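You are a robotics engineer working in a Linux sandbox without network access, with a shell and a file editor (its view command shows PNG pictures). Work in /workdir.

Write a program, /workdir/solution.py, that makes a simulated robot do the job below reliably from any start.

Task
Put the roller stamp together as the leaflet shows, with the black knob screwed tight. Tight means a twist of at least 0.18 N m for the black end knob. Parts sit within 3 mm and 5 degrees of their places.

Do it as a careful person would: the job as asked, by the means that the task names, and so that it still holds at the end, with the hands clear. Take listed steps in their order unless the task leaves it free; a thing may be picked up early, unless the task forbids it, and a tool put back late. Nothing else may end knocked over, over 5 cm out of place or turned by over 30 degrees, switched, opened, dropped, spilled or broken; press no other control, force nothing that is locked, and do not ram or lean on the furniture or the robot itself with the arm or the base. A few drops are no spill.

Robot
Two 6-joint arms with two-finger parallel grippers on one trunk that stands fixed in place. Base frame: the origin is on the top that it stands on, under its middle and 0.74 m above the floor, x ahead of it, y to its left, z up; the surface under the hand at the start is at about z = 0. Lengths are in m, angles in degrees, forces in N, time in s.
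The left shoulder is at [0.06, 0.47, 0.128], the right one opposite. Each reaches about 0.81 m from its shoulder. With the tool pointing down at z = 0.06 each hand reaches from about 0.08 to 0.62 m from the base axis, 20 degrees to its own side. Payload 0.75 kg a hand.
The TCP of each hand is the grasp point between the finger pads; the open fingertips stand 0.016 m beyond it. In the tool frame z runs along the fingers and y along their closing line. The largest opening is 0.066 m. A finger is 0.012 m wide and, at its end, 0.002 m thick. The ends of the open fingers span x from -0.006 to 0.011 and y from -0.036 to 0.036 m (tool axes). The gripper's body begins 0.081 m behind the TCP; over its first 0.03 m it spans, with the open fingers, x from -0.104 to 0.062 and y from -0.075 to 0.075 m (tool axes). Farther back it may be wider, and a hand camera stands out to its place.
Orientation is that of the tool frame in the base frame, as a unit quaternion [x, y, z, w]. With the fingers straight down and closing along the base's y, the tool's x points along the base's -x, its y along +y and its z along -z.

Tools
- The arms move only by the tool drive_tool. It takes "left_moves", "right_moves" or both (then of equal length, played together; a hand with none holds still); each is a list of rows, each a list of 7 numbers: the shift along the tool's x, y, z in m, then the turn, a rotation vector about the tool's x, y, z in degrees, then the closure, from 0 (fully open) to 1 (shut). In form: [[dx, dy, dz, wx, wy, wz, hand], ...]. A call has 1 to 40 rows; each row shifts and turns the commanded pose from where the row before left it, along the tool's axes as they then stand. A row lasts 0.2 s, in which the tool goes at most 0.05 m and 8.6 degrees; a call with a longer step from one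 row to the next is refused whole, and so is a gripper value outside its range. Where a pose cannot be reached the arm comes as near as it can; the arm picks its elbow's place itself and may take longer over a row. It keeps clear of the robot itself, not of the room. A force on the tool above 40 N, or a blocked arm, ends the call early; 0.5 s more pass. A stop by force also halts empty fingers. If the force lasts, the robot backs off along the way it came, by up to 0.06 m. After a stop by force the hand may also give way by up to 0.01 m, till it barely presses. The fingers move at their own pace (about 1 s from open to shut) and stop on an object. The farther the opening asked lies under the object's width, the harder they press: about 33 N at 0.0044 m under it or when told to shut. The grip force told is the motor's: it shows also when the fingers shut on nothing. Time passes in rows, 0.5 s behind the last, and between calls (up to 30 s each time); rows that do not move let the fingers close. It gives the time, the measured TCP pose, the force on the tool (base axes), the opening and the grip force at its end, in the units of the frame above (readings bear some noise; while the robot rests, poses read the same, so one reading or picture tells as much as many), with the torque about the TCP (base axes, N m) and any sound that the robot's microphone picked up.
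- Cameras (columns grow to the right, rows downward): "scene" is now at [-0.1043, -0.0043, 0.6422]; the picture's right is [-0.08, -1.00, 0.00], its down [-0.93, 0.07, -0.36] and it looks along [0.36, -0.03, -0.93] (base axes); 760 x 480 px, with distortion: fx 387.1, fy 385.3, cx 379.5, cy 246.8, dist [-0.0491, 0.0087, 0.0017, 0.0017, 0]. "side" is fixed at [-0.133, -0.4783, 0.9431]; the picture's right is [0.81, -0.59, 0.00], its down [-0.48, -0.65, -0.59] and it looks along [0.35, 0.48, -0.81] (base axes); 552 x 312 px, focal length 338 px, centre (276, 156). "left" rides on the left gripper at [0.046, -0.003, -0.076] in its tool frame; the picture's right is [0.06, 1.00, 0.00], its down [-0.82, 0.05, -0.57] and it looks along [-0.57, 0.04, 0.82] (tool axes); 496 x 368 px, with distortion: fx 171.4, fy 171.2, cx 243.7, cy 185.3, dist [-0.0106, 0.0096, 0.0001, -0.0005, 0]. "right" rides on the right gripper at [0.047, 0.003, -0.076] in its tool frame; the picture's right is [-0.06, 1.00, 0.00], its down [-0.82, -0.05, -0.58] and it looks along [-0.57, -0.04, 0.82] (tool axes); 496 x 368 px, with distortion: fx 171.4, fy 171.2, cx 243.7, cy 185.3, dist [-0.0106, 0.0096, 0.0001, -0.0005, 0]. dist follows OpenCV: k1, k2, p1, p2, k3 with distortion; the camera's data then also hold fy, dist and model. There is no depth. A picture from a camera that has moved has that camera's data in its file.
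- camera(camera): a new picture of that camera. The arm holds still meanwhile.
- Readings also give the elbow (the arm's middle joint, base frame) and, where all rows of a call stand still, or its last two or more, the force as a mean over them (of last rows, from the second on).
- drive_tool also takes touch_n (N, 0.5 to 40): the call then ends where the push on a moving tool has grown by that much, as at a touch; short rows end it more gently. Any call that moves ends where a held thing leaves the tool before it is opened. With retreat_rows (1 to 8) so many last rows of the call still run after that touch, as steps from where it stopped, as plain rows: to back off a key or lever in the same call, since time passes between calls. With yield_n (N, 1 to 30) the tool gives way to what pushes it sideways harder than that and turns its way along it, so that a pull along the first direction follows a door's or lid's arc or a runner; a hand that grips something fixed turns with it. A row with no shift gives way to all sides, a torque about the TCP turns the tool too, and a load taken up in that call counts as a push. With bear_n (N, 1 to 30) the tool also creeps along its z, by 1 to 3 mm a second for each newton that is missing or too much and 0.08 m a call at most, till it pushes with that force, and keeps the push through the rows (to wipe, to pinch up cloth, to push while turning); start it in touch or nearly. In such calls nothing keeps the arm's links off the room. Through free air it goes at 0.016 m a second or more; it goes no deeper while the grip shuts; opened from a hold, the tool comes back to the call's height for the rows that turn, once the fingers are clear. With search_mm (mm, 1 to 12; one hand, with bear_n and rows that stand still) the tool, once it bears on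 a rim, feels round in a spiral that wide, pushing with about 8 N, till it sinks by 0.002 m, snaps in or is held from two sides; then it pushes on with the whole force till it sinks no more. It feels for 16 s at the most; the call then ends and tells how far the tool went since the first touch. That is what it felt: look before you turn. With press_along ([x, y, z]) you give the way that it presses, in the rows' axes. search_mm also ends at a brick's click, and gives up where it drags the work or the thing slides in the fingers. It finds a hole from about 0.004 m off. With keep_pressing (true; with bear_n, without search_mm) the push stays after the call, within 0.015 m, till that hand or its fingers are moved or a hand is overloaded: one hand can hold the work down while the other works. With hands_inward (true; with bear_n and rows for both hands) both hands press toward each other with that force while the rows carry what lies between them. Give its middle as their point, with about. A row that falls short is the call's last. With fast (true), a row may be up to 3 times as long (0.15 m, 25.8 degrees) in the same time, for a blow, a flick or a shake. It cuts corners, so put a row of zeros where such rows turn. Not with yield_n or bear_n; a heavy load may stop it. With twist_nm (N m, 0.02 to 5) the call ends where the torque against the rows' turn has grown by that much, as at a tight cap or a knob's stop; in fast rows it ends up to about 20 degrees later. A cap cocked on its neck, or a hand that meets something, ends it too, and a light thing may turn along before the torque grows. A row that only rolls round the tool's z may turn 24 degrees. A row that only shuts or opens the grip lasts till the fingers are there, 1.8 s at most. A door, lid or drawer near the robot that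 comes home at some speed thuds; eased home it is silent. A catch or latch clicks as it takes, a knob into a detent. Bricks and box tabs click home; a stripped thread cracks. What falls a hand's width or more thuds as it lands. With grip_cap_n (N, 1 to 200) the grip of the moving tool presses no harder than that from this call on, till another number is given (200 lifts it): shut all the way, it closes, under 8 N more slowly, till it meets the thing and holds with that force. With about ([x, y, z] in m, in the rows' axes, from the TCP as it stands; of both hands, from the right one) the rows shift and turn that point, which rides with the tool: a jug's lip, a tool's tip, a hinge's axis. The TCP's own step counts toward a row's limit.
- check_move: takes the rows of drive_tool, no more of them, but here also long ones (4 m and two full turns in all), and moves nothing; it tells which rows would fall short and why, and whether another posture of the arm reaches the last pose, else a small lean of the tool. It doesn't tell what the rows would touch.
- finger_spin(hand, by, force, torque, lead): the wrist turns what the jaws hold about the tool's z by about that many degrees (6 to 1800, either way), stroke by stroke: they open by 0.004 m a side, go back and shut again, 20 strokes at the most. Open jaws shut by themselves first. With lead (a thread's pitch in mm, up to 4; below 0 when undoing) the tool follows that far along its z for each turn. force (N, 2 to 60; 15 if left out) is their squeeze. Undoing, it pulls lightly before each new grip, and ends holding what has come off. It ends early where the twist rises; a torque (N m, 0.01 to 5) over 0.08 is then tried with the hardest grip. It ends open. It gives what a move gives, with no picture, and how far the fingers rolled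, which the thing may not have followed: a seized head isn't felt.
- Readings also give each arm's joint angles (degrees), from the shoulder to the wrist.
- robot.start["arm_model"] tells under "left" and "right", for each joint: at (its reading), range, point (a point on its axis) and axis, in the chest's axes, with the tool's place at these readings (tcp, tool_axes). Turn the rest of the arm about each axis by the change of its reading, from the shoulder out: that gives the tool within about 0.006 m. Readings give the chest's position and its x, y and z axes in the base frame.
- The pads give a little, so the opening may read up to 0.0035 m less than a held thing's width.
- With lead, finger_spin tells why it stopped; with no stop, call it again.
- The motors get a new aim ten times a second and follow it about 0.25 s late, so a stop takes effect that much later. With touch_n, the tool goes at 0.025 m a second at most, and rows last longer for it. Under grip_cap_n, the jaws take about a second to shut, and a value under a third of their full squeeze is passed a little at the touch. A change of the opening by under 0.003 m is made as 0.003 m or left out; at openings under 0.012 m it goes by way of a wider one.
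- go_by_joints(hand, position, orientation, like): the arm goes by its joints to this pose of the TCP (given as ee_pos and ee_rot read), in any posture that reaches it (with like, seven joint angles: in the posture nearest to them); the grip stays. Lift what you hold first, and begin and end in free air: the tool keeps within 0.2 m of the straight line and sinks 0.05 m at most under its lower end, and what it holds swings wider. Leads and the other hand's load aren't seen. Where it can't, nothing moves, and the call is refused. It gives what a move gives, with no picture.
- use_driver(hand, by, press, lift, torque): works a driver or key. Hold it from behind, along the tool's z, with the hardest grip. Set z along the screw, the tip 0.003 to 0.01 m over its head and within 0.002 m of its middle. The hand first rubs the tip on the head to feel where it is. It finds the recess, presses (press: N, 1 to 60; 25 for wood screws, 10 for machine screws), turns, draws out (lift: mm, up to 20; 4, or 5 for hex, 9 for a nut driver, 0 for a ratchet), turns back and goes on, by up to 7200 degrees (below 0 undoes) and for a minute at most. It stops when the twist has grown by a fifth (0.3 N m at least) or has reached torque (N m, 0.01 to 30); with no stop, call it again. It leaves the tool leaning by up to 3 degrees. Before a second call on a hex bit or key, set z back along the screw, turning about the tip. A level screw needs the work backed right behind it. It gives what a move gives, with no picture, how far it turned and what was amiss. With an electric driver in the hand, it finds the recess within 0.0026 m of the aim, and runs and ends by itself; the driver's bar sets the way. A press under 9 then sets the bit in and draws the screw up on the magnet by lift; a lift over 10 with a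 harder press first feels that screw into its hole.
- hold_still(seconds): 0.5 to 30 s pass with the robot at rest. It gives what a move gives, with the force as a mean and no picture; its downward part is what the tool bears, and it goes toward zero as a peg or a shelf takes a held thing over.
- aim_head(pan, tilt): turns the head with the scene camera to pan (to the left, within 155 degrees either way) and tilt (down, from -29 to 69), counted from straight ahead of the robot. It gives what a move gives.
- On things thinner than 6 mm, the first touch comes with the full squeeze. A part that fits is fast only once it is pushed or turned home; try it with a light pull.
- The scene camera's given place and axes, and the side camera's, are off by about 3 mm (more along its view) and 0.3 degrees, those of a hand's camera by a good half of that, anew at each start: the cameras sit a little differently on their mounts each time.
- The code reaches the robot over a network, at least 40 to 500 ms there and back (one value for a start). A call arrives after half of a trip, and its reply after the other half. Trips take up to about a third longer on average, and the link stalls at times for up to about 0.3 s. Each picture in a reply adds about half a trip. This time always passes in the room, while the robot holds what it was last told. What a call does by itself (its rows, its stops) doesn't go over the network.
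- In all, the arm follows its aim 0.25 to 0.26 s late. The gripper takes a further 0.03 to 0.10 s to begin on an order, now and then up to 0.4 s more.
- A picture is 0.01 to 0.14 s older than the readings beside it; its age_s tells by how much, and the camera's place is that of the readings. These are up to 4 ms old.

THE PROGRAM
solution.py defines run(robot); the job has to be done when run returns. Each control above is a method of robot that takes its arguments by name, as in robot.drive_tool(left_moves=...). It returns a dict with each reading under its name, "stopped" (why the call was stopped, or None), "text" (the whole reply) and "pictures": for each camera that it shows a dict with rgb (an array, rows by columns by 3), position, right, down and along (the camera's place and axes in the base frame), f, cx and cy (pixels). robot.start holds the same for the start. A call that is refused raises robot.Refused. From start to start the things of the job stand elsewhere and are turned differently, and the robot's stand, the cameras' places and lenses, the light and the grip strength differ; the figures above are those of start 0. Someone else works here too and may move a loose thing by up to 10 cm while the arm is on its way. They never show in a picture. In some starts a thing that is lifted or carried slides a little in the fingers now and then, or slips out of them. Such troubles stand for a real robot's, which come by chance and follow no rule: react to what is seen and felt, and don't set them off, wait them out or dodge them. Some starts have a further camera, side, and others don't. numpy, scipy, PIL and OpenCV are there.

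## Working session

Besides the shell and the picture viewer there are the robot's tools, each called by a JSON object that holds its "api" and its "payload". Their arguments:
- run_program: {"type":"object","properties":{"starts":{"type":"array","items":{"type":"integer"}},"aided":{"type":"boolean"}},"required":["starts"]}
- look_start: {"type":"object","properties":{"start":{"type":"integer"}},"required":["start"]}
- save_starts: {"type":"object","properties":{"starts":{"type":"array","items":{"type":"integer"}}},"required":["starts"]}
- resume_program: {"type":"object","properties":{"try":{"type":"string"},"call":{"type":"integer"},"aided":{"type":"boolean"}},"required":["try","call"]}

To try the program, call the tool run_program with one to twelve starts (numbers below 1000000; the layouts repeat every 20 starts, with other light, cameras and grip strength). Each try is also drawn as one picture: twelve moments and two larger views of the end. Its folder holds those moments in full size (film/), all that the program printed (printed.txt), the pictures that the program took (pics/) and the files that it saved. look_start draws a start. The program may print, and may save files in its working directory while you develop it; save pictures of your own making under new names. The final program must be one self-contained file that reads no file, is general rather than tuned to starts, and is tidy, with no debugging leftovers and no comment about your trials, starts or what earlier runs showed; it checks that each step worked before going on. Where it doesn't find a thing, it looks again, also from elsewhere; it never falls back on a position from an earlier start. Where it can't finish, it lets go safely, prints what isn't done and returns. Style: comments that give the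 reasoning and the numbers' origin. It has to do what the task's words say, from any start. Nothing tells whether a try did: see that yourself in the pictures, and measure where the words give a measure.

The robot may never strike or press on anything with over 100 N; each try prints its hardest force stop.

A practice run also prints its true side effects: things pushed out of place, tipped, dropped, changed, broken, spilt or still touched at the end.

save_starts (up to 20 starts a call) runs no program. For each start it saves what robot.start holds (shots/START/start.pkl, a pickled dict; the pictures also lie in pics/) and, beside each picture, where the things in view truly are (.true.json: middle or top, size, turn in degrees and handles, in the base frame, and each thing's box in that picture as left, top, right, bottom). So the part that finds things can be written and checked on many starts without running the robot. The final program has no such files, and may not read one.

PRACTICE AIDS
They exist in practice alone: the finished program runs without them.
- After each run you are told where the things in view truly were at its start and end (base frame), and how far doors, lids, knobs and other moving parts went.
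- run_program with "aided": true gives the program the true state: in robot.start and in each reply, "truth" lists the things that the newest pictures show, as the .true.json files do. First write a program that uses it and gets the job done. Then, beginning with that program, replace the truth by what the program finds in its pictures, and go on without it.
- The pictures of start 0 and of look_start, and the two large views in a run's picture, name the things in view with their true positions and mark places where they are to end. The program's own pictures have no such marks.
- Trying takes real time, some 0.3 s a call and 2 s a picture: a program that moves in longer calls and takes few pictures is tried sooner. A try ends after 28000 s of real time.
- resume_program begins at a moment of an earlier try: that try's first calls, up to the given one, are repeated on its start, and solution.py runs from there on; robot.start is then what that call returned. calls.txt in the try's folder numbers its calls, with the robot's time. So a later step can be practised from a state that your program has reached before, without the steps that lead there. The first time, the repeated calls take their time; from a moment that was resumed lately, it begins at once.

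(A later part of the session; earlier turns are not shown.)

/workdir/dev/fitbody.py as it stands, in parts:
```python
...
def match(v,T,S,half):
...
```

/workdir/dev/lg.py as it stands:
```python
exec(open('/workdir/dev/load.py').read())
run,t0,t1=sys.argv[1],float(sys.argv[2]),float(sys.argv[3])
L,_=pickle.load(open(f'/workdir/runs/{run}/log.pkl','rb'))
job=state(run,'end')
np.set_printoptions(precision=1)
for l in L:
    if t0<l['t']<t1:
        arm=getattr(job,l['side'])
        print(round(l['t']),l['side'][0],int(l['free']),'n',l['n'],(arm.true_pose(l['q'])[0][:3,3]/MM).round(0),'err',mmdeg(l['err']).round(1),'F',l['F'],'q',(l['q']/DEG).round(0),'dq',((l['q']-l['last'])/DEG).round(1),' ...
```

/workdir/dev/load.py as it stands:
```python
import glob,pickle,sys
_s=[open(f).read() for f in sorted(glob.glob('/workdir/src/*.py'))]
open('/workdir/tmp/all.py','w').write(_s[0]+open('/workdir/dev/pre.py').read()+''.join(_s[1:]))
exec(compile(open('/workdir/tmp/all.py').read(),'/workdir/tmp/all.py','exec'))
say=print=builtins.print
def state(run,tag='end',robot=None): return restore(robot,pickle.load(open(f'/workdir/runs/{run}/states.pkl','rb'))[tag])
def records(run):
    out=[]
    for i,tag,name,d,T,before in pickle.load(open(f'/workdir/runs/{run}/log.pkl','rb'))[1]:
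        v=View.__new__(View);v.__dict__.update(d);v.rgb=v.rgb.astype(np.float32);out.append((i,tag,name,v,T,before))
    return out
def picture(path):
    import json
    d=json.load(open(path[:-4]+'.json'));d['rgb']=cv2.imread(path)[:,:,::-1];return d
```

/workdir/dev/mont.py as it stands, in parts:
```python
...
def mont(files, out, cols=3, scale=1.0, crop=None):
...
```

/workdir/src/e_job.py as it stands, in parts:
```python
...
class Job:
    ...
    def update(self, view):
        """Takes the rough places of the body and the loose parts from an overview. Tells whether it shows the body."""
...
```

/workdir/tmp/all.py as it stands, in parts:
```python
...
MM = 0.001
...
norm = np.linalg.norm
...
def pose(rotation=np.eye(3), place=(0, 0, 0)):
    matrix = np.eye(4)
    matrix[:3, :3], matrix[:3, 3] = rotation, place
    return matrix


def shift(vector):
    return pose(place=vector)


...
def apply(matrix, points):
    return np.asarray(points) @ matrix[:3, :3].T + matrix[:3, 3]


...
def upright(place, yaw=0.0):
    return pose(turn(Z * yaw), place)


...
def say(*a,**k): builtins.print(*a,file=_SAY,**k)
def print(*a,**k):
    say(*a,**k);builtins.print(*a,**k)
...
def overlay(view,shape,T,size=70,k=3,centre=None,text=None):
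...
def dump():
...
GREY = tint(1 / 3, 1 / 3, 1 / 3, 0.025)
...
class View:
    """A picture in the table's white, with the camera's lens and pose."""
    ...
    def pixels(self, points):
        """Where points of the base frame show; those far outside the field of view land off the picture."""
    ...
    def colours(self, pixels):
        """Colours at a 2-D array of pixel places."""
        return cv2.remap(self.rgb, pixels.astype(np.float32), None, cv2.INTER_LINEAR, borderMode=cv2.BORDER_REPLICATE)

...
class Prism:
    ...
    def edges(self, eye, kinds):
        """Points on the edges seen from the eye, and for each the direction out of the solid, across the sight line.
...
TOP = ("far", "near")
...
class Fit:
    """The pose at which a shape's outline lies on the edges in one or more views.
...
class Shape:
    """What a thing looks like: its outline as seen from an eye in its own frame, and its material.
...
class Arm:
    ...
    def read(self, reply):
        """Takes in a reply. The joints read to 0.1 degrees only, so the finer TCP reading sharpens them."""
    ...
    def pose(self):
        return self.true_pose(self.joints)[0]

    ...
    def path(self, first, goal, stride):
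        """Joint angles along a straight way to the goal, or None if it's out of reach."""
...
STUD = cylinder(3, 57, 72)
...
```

View /workdir/runs/033_start27/film.png

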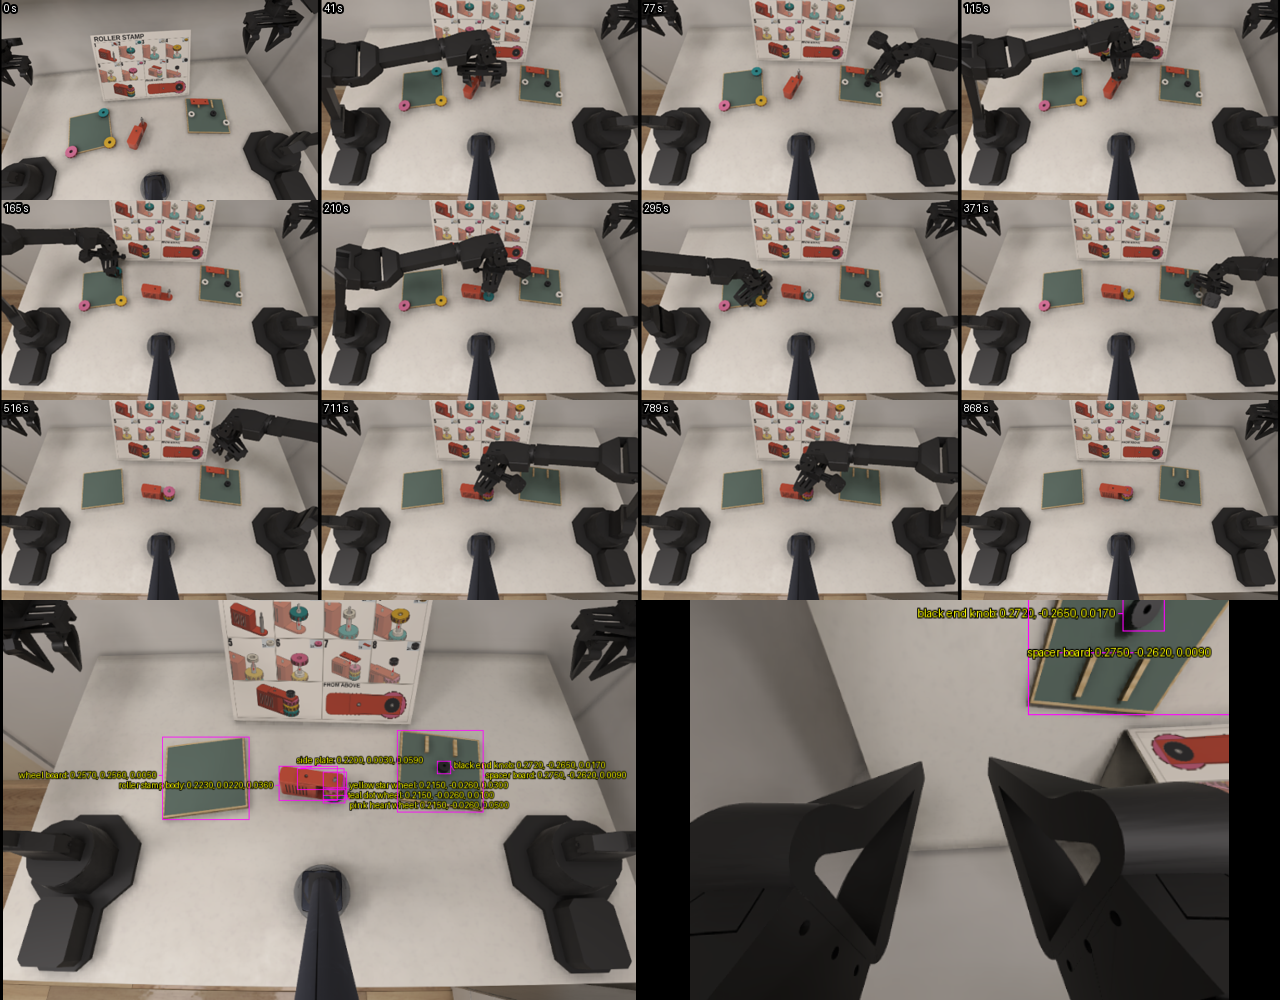

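```bash
cd /workdir && grep -n -A32 "mark put knob" runs/032_start27/printed.txt | head -60 | cut -c1-260; grep -n -B22 "mark put knob" runs/032_start27/printed.txt | head -30 | cut -c1-260
```

```text
245:#### mark put knob 14 call 384 time 552.2
246-   flipped 0.53
247-  [120] held  score 0.53 n 86 at [ 3.51 -0.07 11.09] tilt 178.3 | moved [-0.01 -0.04  0.26 -0.1   0.86 -0.  ]
248-  [121] body body score 0.43 n 61 at [215.73 -31.46  -0.13] tilt 0.0 | err [ 0.9   0.82 -0.13] true tilt 0 yaw err 0.1 | moved [-2.01  1.28  0.2   0.04  0.02 -0.1 ] | [1.13 0.25 0.89 0.18 0.2  0.67]
249-  [122] body body score 0.43 n 61 at [215.67 -31.46  -0.12] tilt 0.0 | err [ 0.84  0.83 -0.12] true tilt 0 yaw err 0.1 | moved [-0.06  0.01  0.01  0.    0.   -0.03] | [1.03 0.24 0.89 0.18 0.2  0.61]
250-   felt [ 0.3  3.3 67.5  0.1  0. ] [-1.0, 0.0, 4.8]
251-   flipped 0.51
252-  [123] held  score 0.50 n 86 at [ 3.78 -0.12 10.68] tilt 178.5 | moved [ 0.27 -0.05 -0.41  0.8  -1.86 -0.03]
253-   peck 0 gate 69.5 aside [-0.  0.] from [ 0.6  0.3 73.1 -0.   0.2] to [-1.1  0.7 67.7  0.5  0. ] [0.9, 1.1, 7.8]
254-   flipped 0.44
255-  [124] held  score 0.50 n 86 at [ 3.89 -0.14 10.51] tilt 177.6 | moved [ 0.11 -0.03 -0.17  0.88  0.67 -0.02]
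256-   peck 1 gate 69.5 aside [-0.01 -0.45] from [-0.4  0.4 71.8  0.1 -0.2] to [-1.6  0.4 67.7  0.6  0. ] [-0.6, 1.5, 7.8]
257-   flipped 0.45
258-  [125] held  score 0.50 n 86 at [ 3.88 -0.12 10.53] tilt 177.4 | moved [-0.01  0.02  0.02 -0.06  0.93  0.06]
259-   peck 2 gate 69.5 aside [0.44 0.46] from [ 0.4  0.9 72.   0.1  0.1] to [-0.9  1.4 67.8  0.6 -0.1] [1.3, 3.0, 8.9]
260-   flipped 0.46
261-  [126] held  score 0.51 n 86 at [ 3.93 -0.12 10.49] tilt 177.1 | moved [ 0.05 -0.   -0.04  0.05  0.39  0.03]
262-   peck 3 gate 69.5 aside [-0.78 -0.06] from [-1.  -0.2 72.4  0.   0.1] to [-1.8  0.5 67.9  0.6  0. ] [-1.3, 0.7, 9.2]
263-   flipped 0.48
264-  [127] held  score 0.53 n 86 at [ 3.81 -0.13 10.59] tilt 177.3 | moved [-0.12 -0.    0.09 -0.26  0.08  0.12]
265-   peck 4 gate 69.5 aside [ 0.71 -0.56] from [ 0.8 -0.9 74.1 -0.2  0.2] to [-1.2 -0.1 67.5  0.7 -0. ] [0.0, -1.0, 8.1]
266-   flipped 0.45
267-  [128] held  score 0.51 n 86 at [ 3.87 -0.1  10.48] tilt 177.2 | moved [ 0.06  0.03 -0.11  0.12  0.03  0.02]
268-   peck 5 gate 69.5 aside [-0.16  0.99] from [ 0.3  1.2 72.2 -0.2  0. ] to [-1.1  1.1 68.   0.4 -0. ] [1.1, -1.0, 8.5]
269-   flipped 0.46
270-  [129] held  score 0.52 n 86 at [ 4.01 -0.13 10.27] tilt 176.6 | moved [ 0.14 -0.03 -0.2   0.33  0.53  0.03]
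271-   peck 6 gate 69.5 aside [-0.6  -0.92] from [ 0.4 -1.4 72.1 -0.2 -0.1] to [-2.1 -0.9 68.2  0.7 -0.1] [-2.1, -2.6, 6.4]
272-   flipped 0.44
273-  [130] held  score 0.52 n 86 at [ 4.06 -0.13 10.2 ] tilt 176.4 | moved [ 0.05 -0.01 -0.07 -0.25  0.41  0.08]
274-   peck 7 gate 69.5 aside [1.15 0.3 ] from [ 0.9  0.4 72.8  0.  -0.1] to [-0.   1.1 68.1  0.5  0. ] [0.6, 3.3, 9.9]
275-   flipped 0.47
276-  [131] held  score 0.54 n 86 at [ 3.98 -0.07 10.31] tilt 175.8 | moved [-0.08  0.06  0.11 -0.08  0.8   0.01]
277-  [132] body body score 0.00 n 57 at [215.67 -31.46   0.  ] tilt 0.0 | err [ 36.84 -68.17   0.  ] true tilt 2 yaw err 0.1 | moved [ 0.   -0.    0.12 -0.03 -0.02 -0.  ] | [7.98 7.86 1.   0.2  0.2  3.99]
223-  [108] held  score 0.44 n 195 at [ 2.49 -0.13 17.83] tilt 179.9 | moved [ 0.2   0.    0.12  0.11 -0.54 -0.02]
224-   peck 0 gate 72.0 aside [-0.  0.] from [ 0.1 -0.  76.  -0.  -0. ] to [ 0.   1.4 64.1 -0.4 -0.1] [-0.4, 0.5, 2.8]
225-  [109] held  score 0.36 n 175 at [ 1.77 -0.13 18.2 ] tilt 178.8 | moved [-0.71  0.    0.37  0.85  0.91  0.13]
226-   seen [-1.1  1.5 63.6 -1.2 -1.1] 64.18486782179292
227-  [110] held  score 0.45 n 175 at [ 2.46 -0.11 17.94] tilt 178.9 | moved [ 0.69  0.02 -0.26  0.37 -0.84 -0.1 ]
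228-   peck 0 gate 63.7 aside [-0.  0.] from [-0.1 -0.2 68.2  0.1  0.1] to [ 0.4  1.1 56.6 -0.1 -0.2] [-0.4, 0.6, 3.8]
229-  [111] held  score 0.33 n 175 at [ 1.67 -0.22 18.43] tilt 178.4 | moved [-0.79 -0.11  0.49  0.45  0.42  0.66]
230-   seen [-0.6  1.1 56.  -0.4 -0.7] 55.821595946138316
231-  [112] body body score 0.60 n 75 at [217.74 -32.74  -0.33] tilt 0.0 | err [ 2.9  -0.46 -0.33] true tilt 0 yaw err 0.2 | moved [-0.25 -1.41 -0.31 -0.01 -0.   -0.27] | [0.69 0.75 0.8  0.2  0.2  0.44]
232-  [113] seated side plate score 0.31 n 195 at [222.82  -3.6   60.84] tilt 2.6 | err [2.82 1.4  1.84] true tilt 0 yaw err 1.6 | moved [ 0.2   0.96  1.67  2.59 -0.17  1.41]
233-#### mark step 13 call 360 time 521.2
234-   find knob [(0.93, [275.0, -287.0])]
235-  [114] first knob score 0.57 n 86 at [ 273.07 -288.15   17.83] tilt 2.1 | err [4.07 1.85 0.83] true tilt 0
236-  [115] second knob score 0.43 n 172 at [ 272.87 -287.35   18.21] tilt 2.1 | err [3.87 2.65 1.21] true tilt 0
237-   grip: cost 0.25 tilt 2 open 0.0388 in hand 0
238-   grip: cost 0.25 tilt 2 open 0.0388 in hand 0
239-  [116] approach knob score 0.45 n 258 at [ 273.05 -287.44   18.06] tilt 0.8 | err [4.05 2.56 1.06] true tilt 0 | moved [ 0.18 -0.09 -0.15 -0.57 -1.19  0.07] | 0.45
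240-  [117] approach knob score 0.43 n 258 at [ 273.42 -287.26   18.09] tilt 1.8 | err [4.42 2.74 1.09] true tilt 0 | moved [ 0.38  0.19  0.03  0.95 -1.91  0.09] | 0.48
241-  [118] approach knob score 0.46 n 258 at [ 273.11 -287.05   17.61] tilt 3.1 | err [4.11 2.95 0.61] true tilt 0 | moved [-0.32  0.21 -0.48  1.67  0.41  0.76] | 0.46
242-   closed: width 23.9 force 33.0
243-   flipped 0.48
244-  [119] held  score 0.62 n 86 at [ 3.51 -0.03 10.83] tilt 179.0 | moved [ 0.51 -0.03 -0.87  0.76  0.7  -0.03]
245:#### mark put knob 14 call 384 time 552.2
```

```bash
cd /workdir && cat > tmp/c14.py <<'EOF'
exec(open('/workdir/dev/load.py').read())
import resource,time
st=pickle.load(open('/workdir/runs/032_start27/states.pkl','rb'))
tag=[k for k in st if k.startswith('put knob')][0]
job=state('032_start27',tag);job.right.load=None
t=time.time();print(job.update(View(picture('/workdir/runs/033_start27/pics/684_scene.png'))),time.time()-t,resource.getrusage(0).ru_maxrss/1e3,'MB')
EOF
python tmp/c14.py; for r in runs/033_*; do [ -f $r/say.txt ] && echo $r $(sed -n '/mark put knob/,$p' $r/say.txt | grep -cE "peck") $(grep -E "way up" $r/say.txt | tr -d '\n') $(grep felt $r/say.txt | cut -c1-45); done
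```

```text
   find body 1.03 (array([214.03, -30.69]), np.float64(-102.00000000000003))
   find knob [(0.85, [276.0, -275.0]), (0.51, [20.0, 367.0]), (0.41, [90.0, 364.0])]
True 0.9702949523925781 170.428 MB
runs/033_start20 1 way up [0.58 0.48] felt [-25.9 0.2 63. 0.4 -0.2] [2.4,
runs/033_start21 1 way up [0.39 0.38] felt [-25.5 -0.4 63.4 1. -0.3] [1.1,
runs/033_start24 1 way up [0.64 0.39] way up [0.52 0.42] felt [-26.1 0.2 62.5 0.5 0. ] [0.0,
runs/033_start25 2 way up [0.68 0.44] way up [0.36 0.26] felt [-25.8 0.5 63. 0.4 -0.1] [1.0,
runs/033_start26 1 way up [0.48 0.44] way up [0.45 0.5 ] way up [0.21 0.13] way up [0.44 0.28] felt [-27.3 0.3 63. 0.7 -0.2] [1.3,
runs/033_start29 1 way up [0.37 0.28] felt [-26.5 -0.3 62.4 0.3 0.1] [0.8,
runs/033_start31 2 way up [0.49 0.4 ] felt [-26.7 1.3 62.8 0.3 -0.2] [0.3,
runs/033_start34 2 way up [0.51 0.4 ] felt [-27.3 0.4 62.2 0.2 0. ] [1.6,
runs/033_start37 2 way up [0.64 0.5 ] felt [-26.6 -0.5 62.8 0.5 0.1] [0.1,
runs/033_start38 1 way up [0.42 0.36] felt [-25.5 -0.6 62.3 0.4 -0.1] [0.6,
runs/033_start39 1 way up [0.62 0.36] way up [0.49 0.37] felt [-25.4 0.7 63.1 0.4 -0.2] [1.5,
```

```bash
cd /workdir && cat dev/ov.py; python dev/ov.py 032_start27 112 121 122; ls -t tmp/*.png tmp/*.jpg | head -2
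```

```text
exec(open('/workdir/dev/load.py').read())
# usage: ov.py RUN idx...  -> full views with overlay
R={r[0]:r for r in records(sys.argv[1])};job=state(sys.argv[1]);T_={t.name:t for t in things(job)}
ims=[]
for a in sys.argv[2:]:
    full=a.endswith('f');i,tag,name,v,T,before=R[int(a.rstrip('f'))]
    sh=T_.get(name) or job.plate
    ims.append(overlay(v,sh,T,*((250,0.9) if full else (45,5)),centre=(248,184) if full else None,text=f'{i} {tag} {name}'))
sys.path.insert(0,'/workdir/dev');from mont import mont
mont(ims,'/workdir/tmp/a.png',min(4,len(ims)))
tmp/a.png
tmp/b.pngls: cannot access 'tmp/*.jpg': No such file or directory
```

```bash
cd /workdir && cat > tmp/c15.py <<'EOF'
exec(open('/workdir/dev/load.py').read())
sys.path.insert(0,'/workdir/dev');from mont import mont
run=sys.argv[1];R={r[0]:r for r in records(run)};job=state(run)
ims=[]
for a in sys.argv[2:]:
    i,tag,name,v,T,before=R[int(a)]
    ims.append(overlay(v,job.body,T,110,4,text=f'{i} {tag} {name}'))
mont(ims,'/workdir/tmp/a.png',2)
EOF
python tmp/c15.py 032_start27 112 122
```

```text
(no output)
```

View /workdir/tmp/a.png

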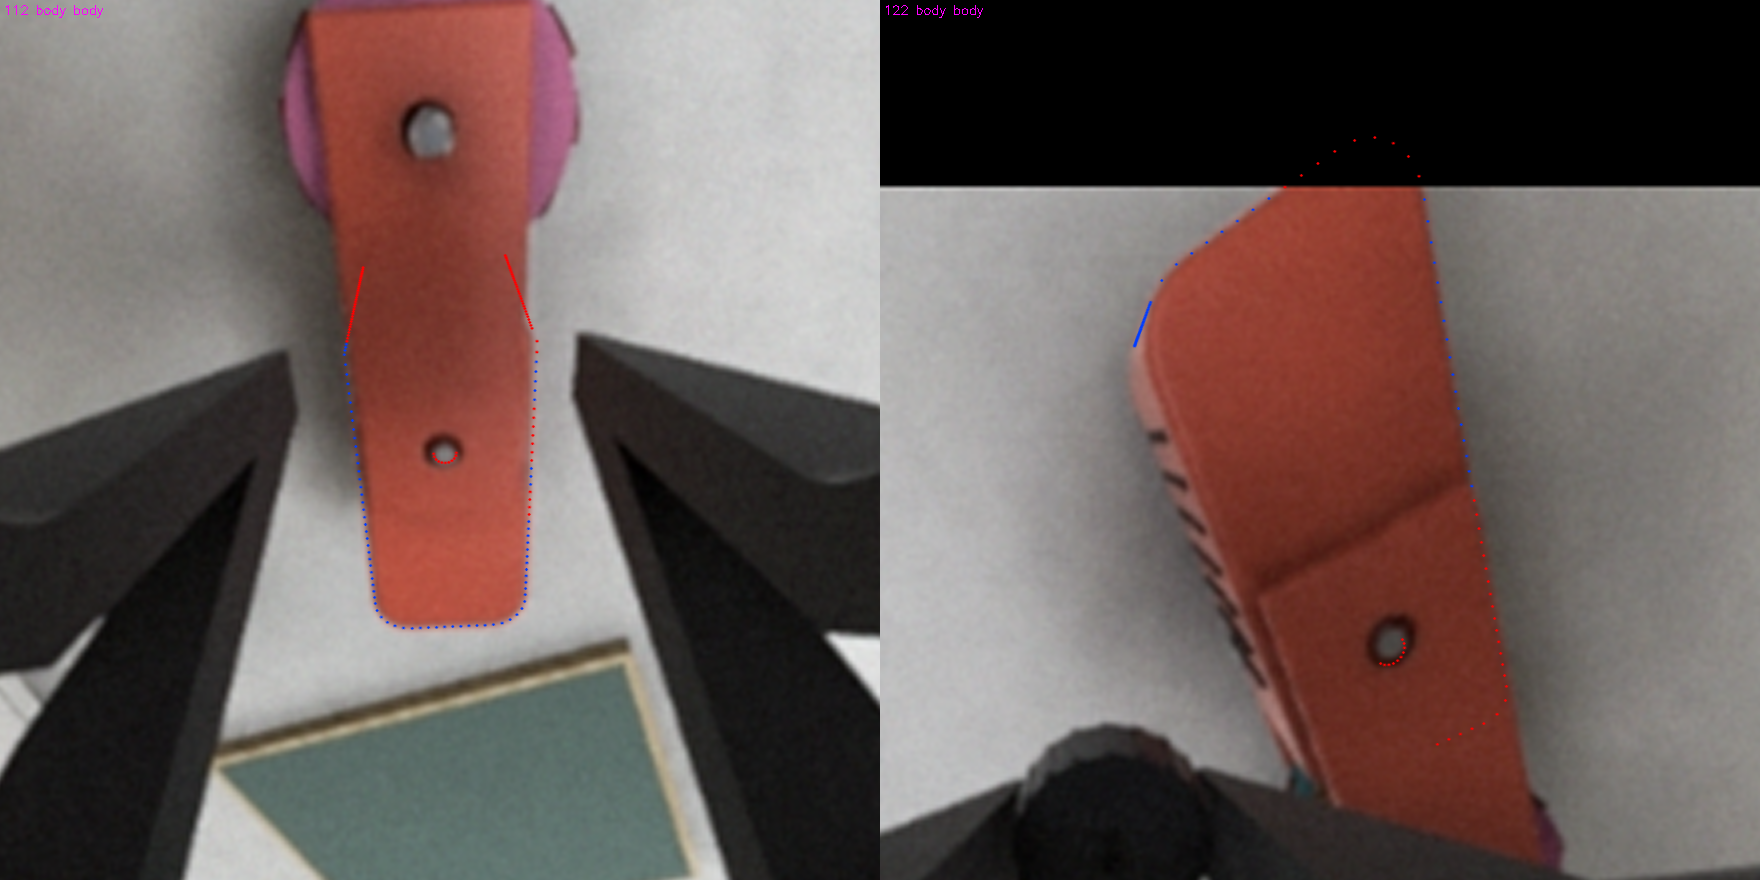

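```bash
cd /workdir && cat > dev/pecks.py <<'EOF'
import sys,glob,re,os
for r in sorted(sum([glob.glob('/workdir/runs/'+a+'_*') for a in sys.argv[1:]],[])):
    f=r+'/say.txt' if os.path.exists(r+'/say.txt') else r+'/printed.txt'
    o=[];
    for l in open(f):
        m=re.match(r'#### mark put (\w+)',l)
        if m: o.append([m.group(1)[:5],''])
        m=re.match(r'   peck (\d) gate',l)
        if m and o:
            if m.group(1)=='0': o[-1][1]+='/1' 
            else: o[-1][1]=o[-1][1][:-1]+str(int(m.group(1))+1)
    print(r.split('/')[-1].ljust(12),'  '.join(f'{a}{b}' for a,b in o if b))
EOF
python dev/pecks.py 032 033; grep -n -B14 -A6 "Mishap" runs/033_start31/say.txt | cut -c1-220
```

```text
032_start21  teal/1/2  first/1/2  yello/1/3  secon/1/1  pink/1/2
032_start22  teal/1/2  first/1/2  yello/1/2  secon/1/1  pink/1/1  side/1/2  knob/1  knob/2
032_start27  teal/1/1  first/1/1  yello/1/2  secon/1/1  pink/1/1  side/1/1  knob/8
032_start28  teal/1/1  first/1/1  yello/1/1  secon/1/2  pink/1/3  side/1/1  knob/1
032_start29  teal/1/1  first/1/1  yello/1/1  secon/1/2  pink/1/1  side/1/3  knob/1
032_start3   teal/1/2  first/1/1  yello/1/4  secon/1/4  pink/1/2  side/2/1  knob/1
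032_start30  teal/1/2  first/1/1  yello/1/2  secon/1/2  pink/1/1  side/1/1  knob/2
032_start32  teal/1/1  first/1/1  yello/1/1  secon/1/1  pink/1/2  side/2/1  knob/2
032_start33  teal/1/1  first/1/1  yello/1/1  secon/1/1  pink/1/2  side/1/4  knob/1
032_start35  teal/1/2  first/1/1  yello/1/1  secon/1/1  pink/1/2  side/1/1  knob/1
032_start38  teal/1/4  first/1/1  yello/1/1  secon/1/1  pink/1/2  side/2/1  knob/1
033_start20  teal/1/1  first/1/1  yello/1/3  secon/1/1  pink/1/1  side/1/1  knob/1
033_start21  teal/1/4  first/1/1  yello/1/1  secon/1/1  pink/1/1  side/1/1  knob/1
033_start24  teal/1/7  first/1/1  yello/1/3  secon/1/1  pink/1/2  side/1/1  knob/1
033_start25  teal/1/1  first/1/1  yello/1/1  secon/1/1  pink/1/3  side/2/1  knob/2
033_start26  teal/1/1  first/1/1  yello/1/1  secon/1/2  pink/1/4  side/1/1  knob/1
033_start27  
033_start29  teal/1/3  first/1/1  yello/1/1  secon/1/1  pink/1/1  side/1/1  knob/1
033_start31  teal/1/1  first/1/1  yello/1/1  secon/1/1  pink/1/1  side/2/1  knob/2
033_start34  teal/1/1/1  first/1/1  yello/1/2  secon/1/1  pink/1/1  side/1/1  knob/2
033_start37  teal/1/4  first/1/1  yello/1/1  secon/1/1  pink/1/1  side/2/1  knob/2
033_start38  teal/1/2  first/1/2  yello/1/4  secon/1/1  pink/1/1  side/1/1  knob/1
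033_start39  teal/1/1  first/1/1  yello/1/2  secon/1/2  pink/1/1  side/3/1  knob/1
303-  [153] knob knob score 0.61 n 86 at [212.09 -31.65  72.95] tilt 0.2 | err [7.09 1.35 0.95] true tilt 0 | moved [-0.91 -0.82 -0.04 -0.17  0.18 -0.01]
304-   stroke 119 None [-0.16, 0.2, 0.12] [0.4, -0.3, 1.4] [213.31 -31.41  84.82]
305-  [154] knob knob score 0.59 n 86 at [212.38 -31.7   72.68] tilt 0.1 | err [7.38 0.3  1.68] true tilt 0 | moved [-0.96 -1.07  0.05 -0.09  0.11 -0.01]
306-   stroke 120 None [-0.19, -0.02, 0.11] [2.9, 9.7, 0.7] [212.6  -31.09  86.19]
307-  [155] knob knob score 0.62 n 86 at [212.16 -31.73  72.3 ] tilt 0.2 | err [7.16 1.27 1.3 ] true tilt 0 | moved [-0.47 -1.1  -0.04 -0.13  0.16 -0.01]
308-   stroke 119 None [-0.02, 0.01, 0.09] [1.4, 3.8, 0.9] [212.41 -31.62  86.58]
309-  [156] knob knob score 0.59 n 86 at [211.96 -31.91  71.96] tilt 0.1 | err [6.96 1.09 0.96] true tilt 0 | moved [-0.47 -0.37 -0.01 -0.05  0.05 -0.01]
310-   stroke 119 None [-0.21, 0.11, 0.13] [-0.2, -1.6, 2.3] [213.4  -31.7   83.51]
311-  [157] knob knob score 0.61 n 86 at [212.51 -31.65  71.76] tilt 0.1 | err [7.51 0.35 1.76] true tilt 0 | moved [-0.88 -1.22  0.13 -0.02  0.06 -0.02]
312-   stroke 119 None [0.24, 0.01, 0.11] [0.5, 2.5, -0.6] [212.38 -30.46  84.16]
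313-  [158] knob knob score 0.62 n 86 at [212.03 -31.81  71.27] tilt 0.1 | err [7.03 1.19 1.27] true tilt 0 | moved [-0.41 -0.97 -0.15  0.02  0.11 -0.01]
314-   stroke 119 None [-0.12, 0.02, 0.16] [2.4, 7.4, 5.8] [213.13 -31.1   81.63]
315-  [159] knob knob score 0.58 n 86 at [212.3  -31.73  71.23] tilt 0.2 | err [7.3  1.27 1.23] true tilt 0 | moved [-0.83 -0.89  0.29  0.12  0.11 -0.  ]
316-   stroke 83 stopped in row 7 (right hand): the held thing left the tool; the commanded pose is now the measured one [-0.11, 0.03, -0.11] [-0.1, 3.1, 0.0] [203.35 -26.09  85.42]
317:Mishap: the fingers missed the knob.
318-   find body 0.95 (array([231. , -42.5]), np.float64(-90.00000000000001))
319-   find knob [(0.5, [99.0, 367.0]), (0.49, [26.0, 365.0])]
320-#### mark step 18 call 610 time 921.2
321-  [160] body body score 0.54 n 74 at [232.21 -36.38   0.34] tilt 0.0 | err [6.39 1.61 0.34] true tilt 0 yaw err 0.9 | moved [-0.73  5.15  0.34  0.02  0.02 -0.19] | [1.31 0.39 0.9  0.2  0.19 0.76]
322-  [161] body body score 0.53 n 72 at [232.23 -36.37   0.32] tilt 0.0 | err [6.41 1.62 0.32] true tilt 0 yaw err 0.9 | moved [ 0.02  0.01 -0.02  0.   -0.    0.  ] | [1.26 0.38 0.88 0.2  0.2  0.73]
323-   grip: cost 0.10 tilt 0 open 0.0494 in hand 0
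```

```bash
cd /workdir; python dev/lg.py 033_start31 890 922 | cut -c1-250; sed -n '/mark step 18/,$p' runs/033_start31/say.txt | grep -vE "\[[0-9]+\]" | cut -c1-250; grep -E " (89|90|91)[0-9]\.[0-9] s" runs/033_start31/calls.txt; ls runs/033_start31/pics | grep png | tail -32 | tr '\n' ' '
```

```text
905 l 0 n 3 [228.  88.  77.] err [-1.5 -5.8  8.7 -1.4 -0.6  0.7] F [3.4, -6.4, -4.8] q [ 51.   4. 130.  81.  32.  77.] dq [ 1.  -0.9 -0.1  1.8 -1.  -0.4] bias [ 0.3 -0.7 -0.   1.3  0.3 -0.5]
910 r 0 n 3 [213. -20. 108.] err [ 1.8  4.3 -0.5  0.9 -0.2  0. ] F [-0.7, -0.1, -3.9] q [71. 24. 79. -1. 77. 55.] dq [-0.1  0.3 -0.4  0.1 -0.8 -0.1] bias [-0.4 -0.2 -0.2 -0.1 -1.1 -0.1]
912 l 1 n 3 [227.  84. 124.] err [-1.1 -3.8  8.8 -1.5 -0.5  0.3] F [0.6, -0.2, -5.0] q [ 52.  -2. 127.  70.  34.  91.] dq [ 0.5 -0.9 -0.1  1.4 -0.6 -0.7] bias [ 0.3 -0.7 -0.   1.3  0.3 -0.5]
916 l 1 n 15 [355. 471. 218.] err [-4.9  0.9 -2.1 -1.4  1.3  0.7] F [-5.0, -0.4, -3.5] q [ -3. -11. 104.   5.  90.   3.] dq [-1.1 -0.   0.5  1.4  0.9 -0.5] bias [-0.2  0.   0.   0.1  0.8  0.1]
917 r 1 n 1 [214. -17. 116.] err [ 1.5  3.6  0.8  0.9 -0.3  0.1] F [-0.5, -0.1, -3.1] q [71. 24. 78. -1. 78. 55.] dq [-0.   0.1 -0.3 -0.  -0.7 -0.1] bias [-0.4 -0.2 -0.2 -0.1 -1.1 -0.1]
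921 r 1 n 17 [ 361. -472.  214.] err [ 0.6 -2.2 -5.6  1.   0.3 -0.1] F [-5.3, 0.3, -3.7] q [ -1. -11. 105.   0.  89.  -2.] dq [-1.1  0.4  0.7  1.  -0.8 -1. ] bias [-0.4 -0.3  0.  -0.1 -0.6 -0. ]
#### mark step 18 call 610 time 921.2
   grip: cost 0.10 tilt 0 open 0.0494 in hand 0
   closed: width 36.2 force 25.5
#### mark step 19 call 632 time 957.6
   find knob [(0.5, [104.0, 377.0]), (0.44, [78.0, 377.0])]
   guess the left hand finds no room near [0.08 0.38 0.06]
   find body 0.93 (array([209.53, -35.19]), np.float64(-102.00000000000003))
   find knob [(0.49, [26.0, 365.0]), (0.49, [99.0, 367.0])]
   find knob [(0.49, [26.0, 365.0]), (0.49, [99.0, 367.0])]
   find knob [(0.51, [29.0, 377.0])]
   guess the left hand finds no room near [0.01 0.38 0.06]
   find knob [(0.5, [102.0, 377.0]), (0.43, [78.0, 377.0])]
   guess the left hand finds no room near [0.07 0.38 0.06]
   find knob [(0.62, [207.0, -34.0]), (0.5, [234.0, -41.0])]
#### mark step 20 call 653 time 1003.9
   stroke 9 stopped in row 3 (right hand): the torque grew by the amount asked; the commanded pose is now the measured one [-0.07, 0.08, -0.38] [-0.7, 1.6, 0.3] [212.37 -32.62  82.77]
   tight: friction 0.10 [0.   0.   0.34 0.33 0.38] [-0.03, 0.1, -0.19] 0.0242
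Done: the stamp is together, and the knob took 0.35 N m.
591 890.3 s drive_tool
592 891.8 s drive_tool
593 893.2 s drive_tool
594 894.7 s drive_tool
595 896.2 s drive_tool
596 897.7 s drive_tool
597 899.2 s drive_tool
598 900.9 s drive_tool
599 902.1 s drive_tool
600 903.6 s drive_tool
601 905.1 s drive_tool
602 906.4 s drive_tool
603 908.5 s drive_tool
604 910.0 s drive_tool
605 911.6 s drive_tool
606 915.7 s drive_tool
607 916.9 s drive_tool
563_right.png 568_right.png 574_right.png 580_right.png 586_right.png 592_right.png 597_right.png 603_right.png 609_right.png 615_right.png 621_right.png 627_right.png 660_scene.png 663_left.png 666_left.png 669_left.png 671_left.png 674_left.png 676_left.png 682_left.png 685_left.png 689_scene.png 694_left.png 698_left.png 701_left.png 703_left.png 708_left.png 713_left.png 717_left.png 723_right.png 725_right.png 756_right.png 
```

```bash
cd /workdir && cat > tmp/c16.py <<'EOF'
exec(open('/workdir/dev/load.py').read())
sys.path.insert(0,'/workdir/dev');from mont import mont
import os
shape=Shape(lambda eye: STUD.edges(eye,("far","flanks")),GREY);shape2=Shape(lambda eye: STUD.edges(eye,TOP),GREY)
ims=[];keep=[]
for r in sorted(glob.glob('/workdir/runs/03[23]_*')):
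    if not os.path.exists(r+'/log.pkl'): continue
    R=records(r.split('/')[-1])
    c=[i for i,x in enumerate(R) if x[1]=='seated' and x[2]=='side plate']
    if not c: continue
    i=c[0];v=R[i][3];B=R[i-1][4];P=R[i][4];keep.append((r[-11:],v.__dict__,B,P))
pickle.dump(keep,open('/workdir/tmp/stud.pkl','wb'))
EOF
python tmp/c16.py; cat > tmp/c17.py <<'EOF'
exec(open('/workdir/dev/load.py').read())
sys.path.insert(0,'/workdir/dev');from mont import mont
shape=Shape(lambda eye: STUD.edges(eye,TOP),GREY)
ims=[]
for name,d,B,P in pickle.load(open('/workdir/tmp/stud.pkl','rb')):
    v=View.__new__(View);v.__dict__.update(d)
    hole=min((apply(P,[s*28.7*MM,0,0]) for s in(1,-1)),key=lambda h:norm(h[:2]-B[:2,3]))
    top=upright(B[:3,3]);o=name+' eye %s'%((v.eye-top[:3,3]-Z*STUD.top)/MM).round()
    fits=[Fit([v],shape,shift(w*3*MM)@top,[3*MM,3*MM,0.3*MM,1e-3,1e-3,1e-3],(8,5,3,2,1.5)) for w in(0*X,X,-X,Y,-Y)]
    f=fits[0];print(o,'score',np.round([g.score for g in fits],2),'n',f.count,'vs body',(f.pose[:2,3]-B[:2,3])/MM,'vs hole',(f.pose[:2,3]-hole[:2])/MM,'scatter',(np.ptp([g.pose[:2,3] for g in fits],axis=0)/MM).round(1),v.colours(v.pixels([[apply(f.pose,Z*STUD.top)]]))[0,0])
    ims.append(overlay(v,shape,f.pose,16,8,text=name))
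mont(ims,'/workdir/tmp/a.png',7)
EOF
python tmp/c17.py
```

```text
032_start22 eye [ -2. -12. 103.] score [0.29 0.01 0.29 0.03 0.29] n 20 vs body [-0.32 -0.6 ] vs hole [-0.06 -1.  ] scatter [3.3 3.1] [0.47 0.48 0.5 ]
032_start27 eye [ -1. -13. 106.] score [0.32 0.32 0.07 0.31 0.04] n 20 vs body [0.45 0.51] vs hole [-0.44 -0.27] scatter [2.9 3.2] [0.53 0.54 0.57]
032_start28 eye [10. 68. 97.] score [0.18 0.   0.07 0.19 0.  ] n 20 vs body [-0.6   1.55] vs hole [0.3  1.49] scatter [5.1 6.1] [0.44 0.44 0.44]
032_start29 eye [ -3. -13. 100.] score [0.24 0.09 0.04 0.   0.23] n 20 vs body [-0.01 -1.31] vs hole [-0.56 -1.31] scatter [4.6 4.4] [0.39 0.4  0.4 ]
/032_start3 eye [ 12.  59. 112.] score [0.04 0.02 0.   0.27 0.  ] n 20 vs body [0.23 0.94] vs hole [0.62 1.55] scatter [5.1 8. ] [0.25 0.23 0.22]
032_start30 eye [ 13.  69. 103.] score [0.04 0.   0.01 0.16 0.  ] n 20 vs body [0.53 0.57] vs hole [0.97 0.57] scatter [5.5 6.5] [0.38 0.32 0.32]
032_start32 eye [ -8. -26.  94.] score [0.3  0.09 0.3  0.1  0.3 ] n 20 vs body [-0.68 -1.28] vs hole [-0.78 -2.96] scatter [2.2 3.5] [0.42 0.42 0.42]
032_start33 eye [ -6. -12.  98.] score [0.26 0.04 0.03 0.02 0.26] n 20 vs body [ 0.21 -0.57] vs hole [ 0.2  -1.21] scatter [5.7 3.4] [0.5  0.51 0.52]
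032_start35 eye [ -4. -11. 103.] score [0.34 0.34 0.05 0.34 0.06] n 20 vs body [0.5  0.09] vs hole [-0.03 -1.1 ] scatter [3.3 3.2] [0.47 0.48 0.49]
032_start38 eye [ -7. -32.  92.] score [0.23 0.02 0.23 0.1  0.29] n 20 vs body [-0.72 -1.47] vs hole [-1.01 -1.91] scatter [3.6 4.3] [0.42 0.41 0.42]
033_start20 eye [ 12.  69. 101.] score [0.27 0.13 0.13 0.14 0.08] n 20 vs body [-0.39  0.25] vs hole [-0.13  0.45] scatter [3.7 4.3] [0.49 0.48 0.49]
033_start21 eye [ 12.  71. 103.] score [0.06 0.   0.   0.11 0.  ] n 20 vs body [-0.69  0.6 ] vs hole [-0.5  -0.66] scatter [6.  5.1] [0.41 0.35 0.34]
033_start24 eye [ 11.  74. 104.] score [0.15 0.   0.02 0.16 0.  ] n 20 vs body [0.04 1.36] vs hole [0.42 0.27] scatter [5.5 6.4] [0.46 0.44 0.44]
033_start25 eye [ -2. -15. 103.] score [0.35 0.35 0.03 0.06 0.35] n 20 vs body [ 0.25 -1.31] vs hole [ 0.09 -1.53] scatter [3.2 3. ] [0.5  0.51 0.53]
033_start26 eye [ 12.  72. 105.] score [0.11 0.07 0.01 0.14 0.  ] n 20 vs body [0.01 0.87] vs hole [ 0.04 -0.08] scatter [4.3 6.1] [0.44 0.42 0.42]
033_start29 eye [ -2. -13.  98.] score [0.25 0.09 0.06 0.04 0.25] n 20 vs body [-0.13 -0.52] vs hole [-0.34 -1.07] scatter [4.5 2.6] [0.41 0.42 0.43]
033_start31 eye [ 11.  53. 111.] score [0.12 0.06 0.03 0.26 0.  ] n 20 vs body [-0.55  0.61] vs hole [-0.2   0.41] scatter [4.6 7.1] [0.21 0.19 0.18]
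033_start34 eye [-2. -9. 96.] score [0.33 0.1  0.33 0.1  0.33] n 20 vs body [-0.32 -0.5 ] vs hole [ 0.72 -0.7 ] scatter [1.5 1.7] [0.46 0.47 0.49]
033_start37 eye [ 11.  61. 110.] score [0.08 0.1  0.08 0.26 0.  ] n 20 vs body [-0.78  0.12] vs hole [-0.14 -0.63] scatter [2.9 7.6] [0.31 0.26 0.24]
033_start38 eye [ -6. -13. 102.] score [0.28 0.26 0.09 0.07 0.28] n 20 vs body [-0.09 -0.5 ] vs hole [-0.21 -0.38] scatter [2.8 2.3] [0.45 0.47 0.47]
033_start39 eye [ 11.  51. 110.] score [0.14 0.05 0.12 0.25 0.08] n 20 vs body [-0.63  0.41] vs hole [-0.76  0.57] scatter [3.8 3.7] [0.26 0.24 0.25]
```

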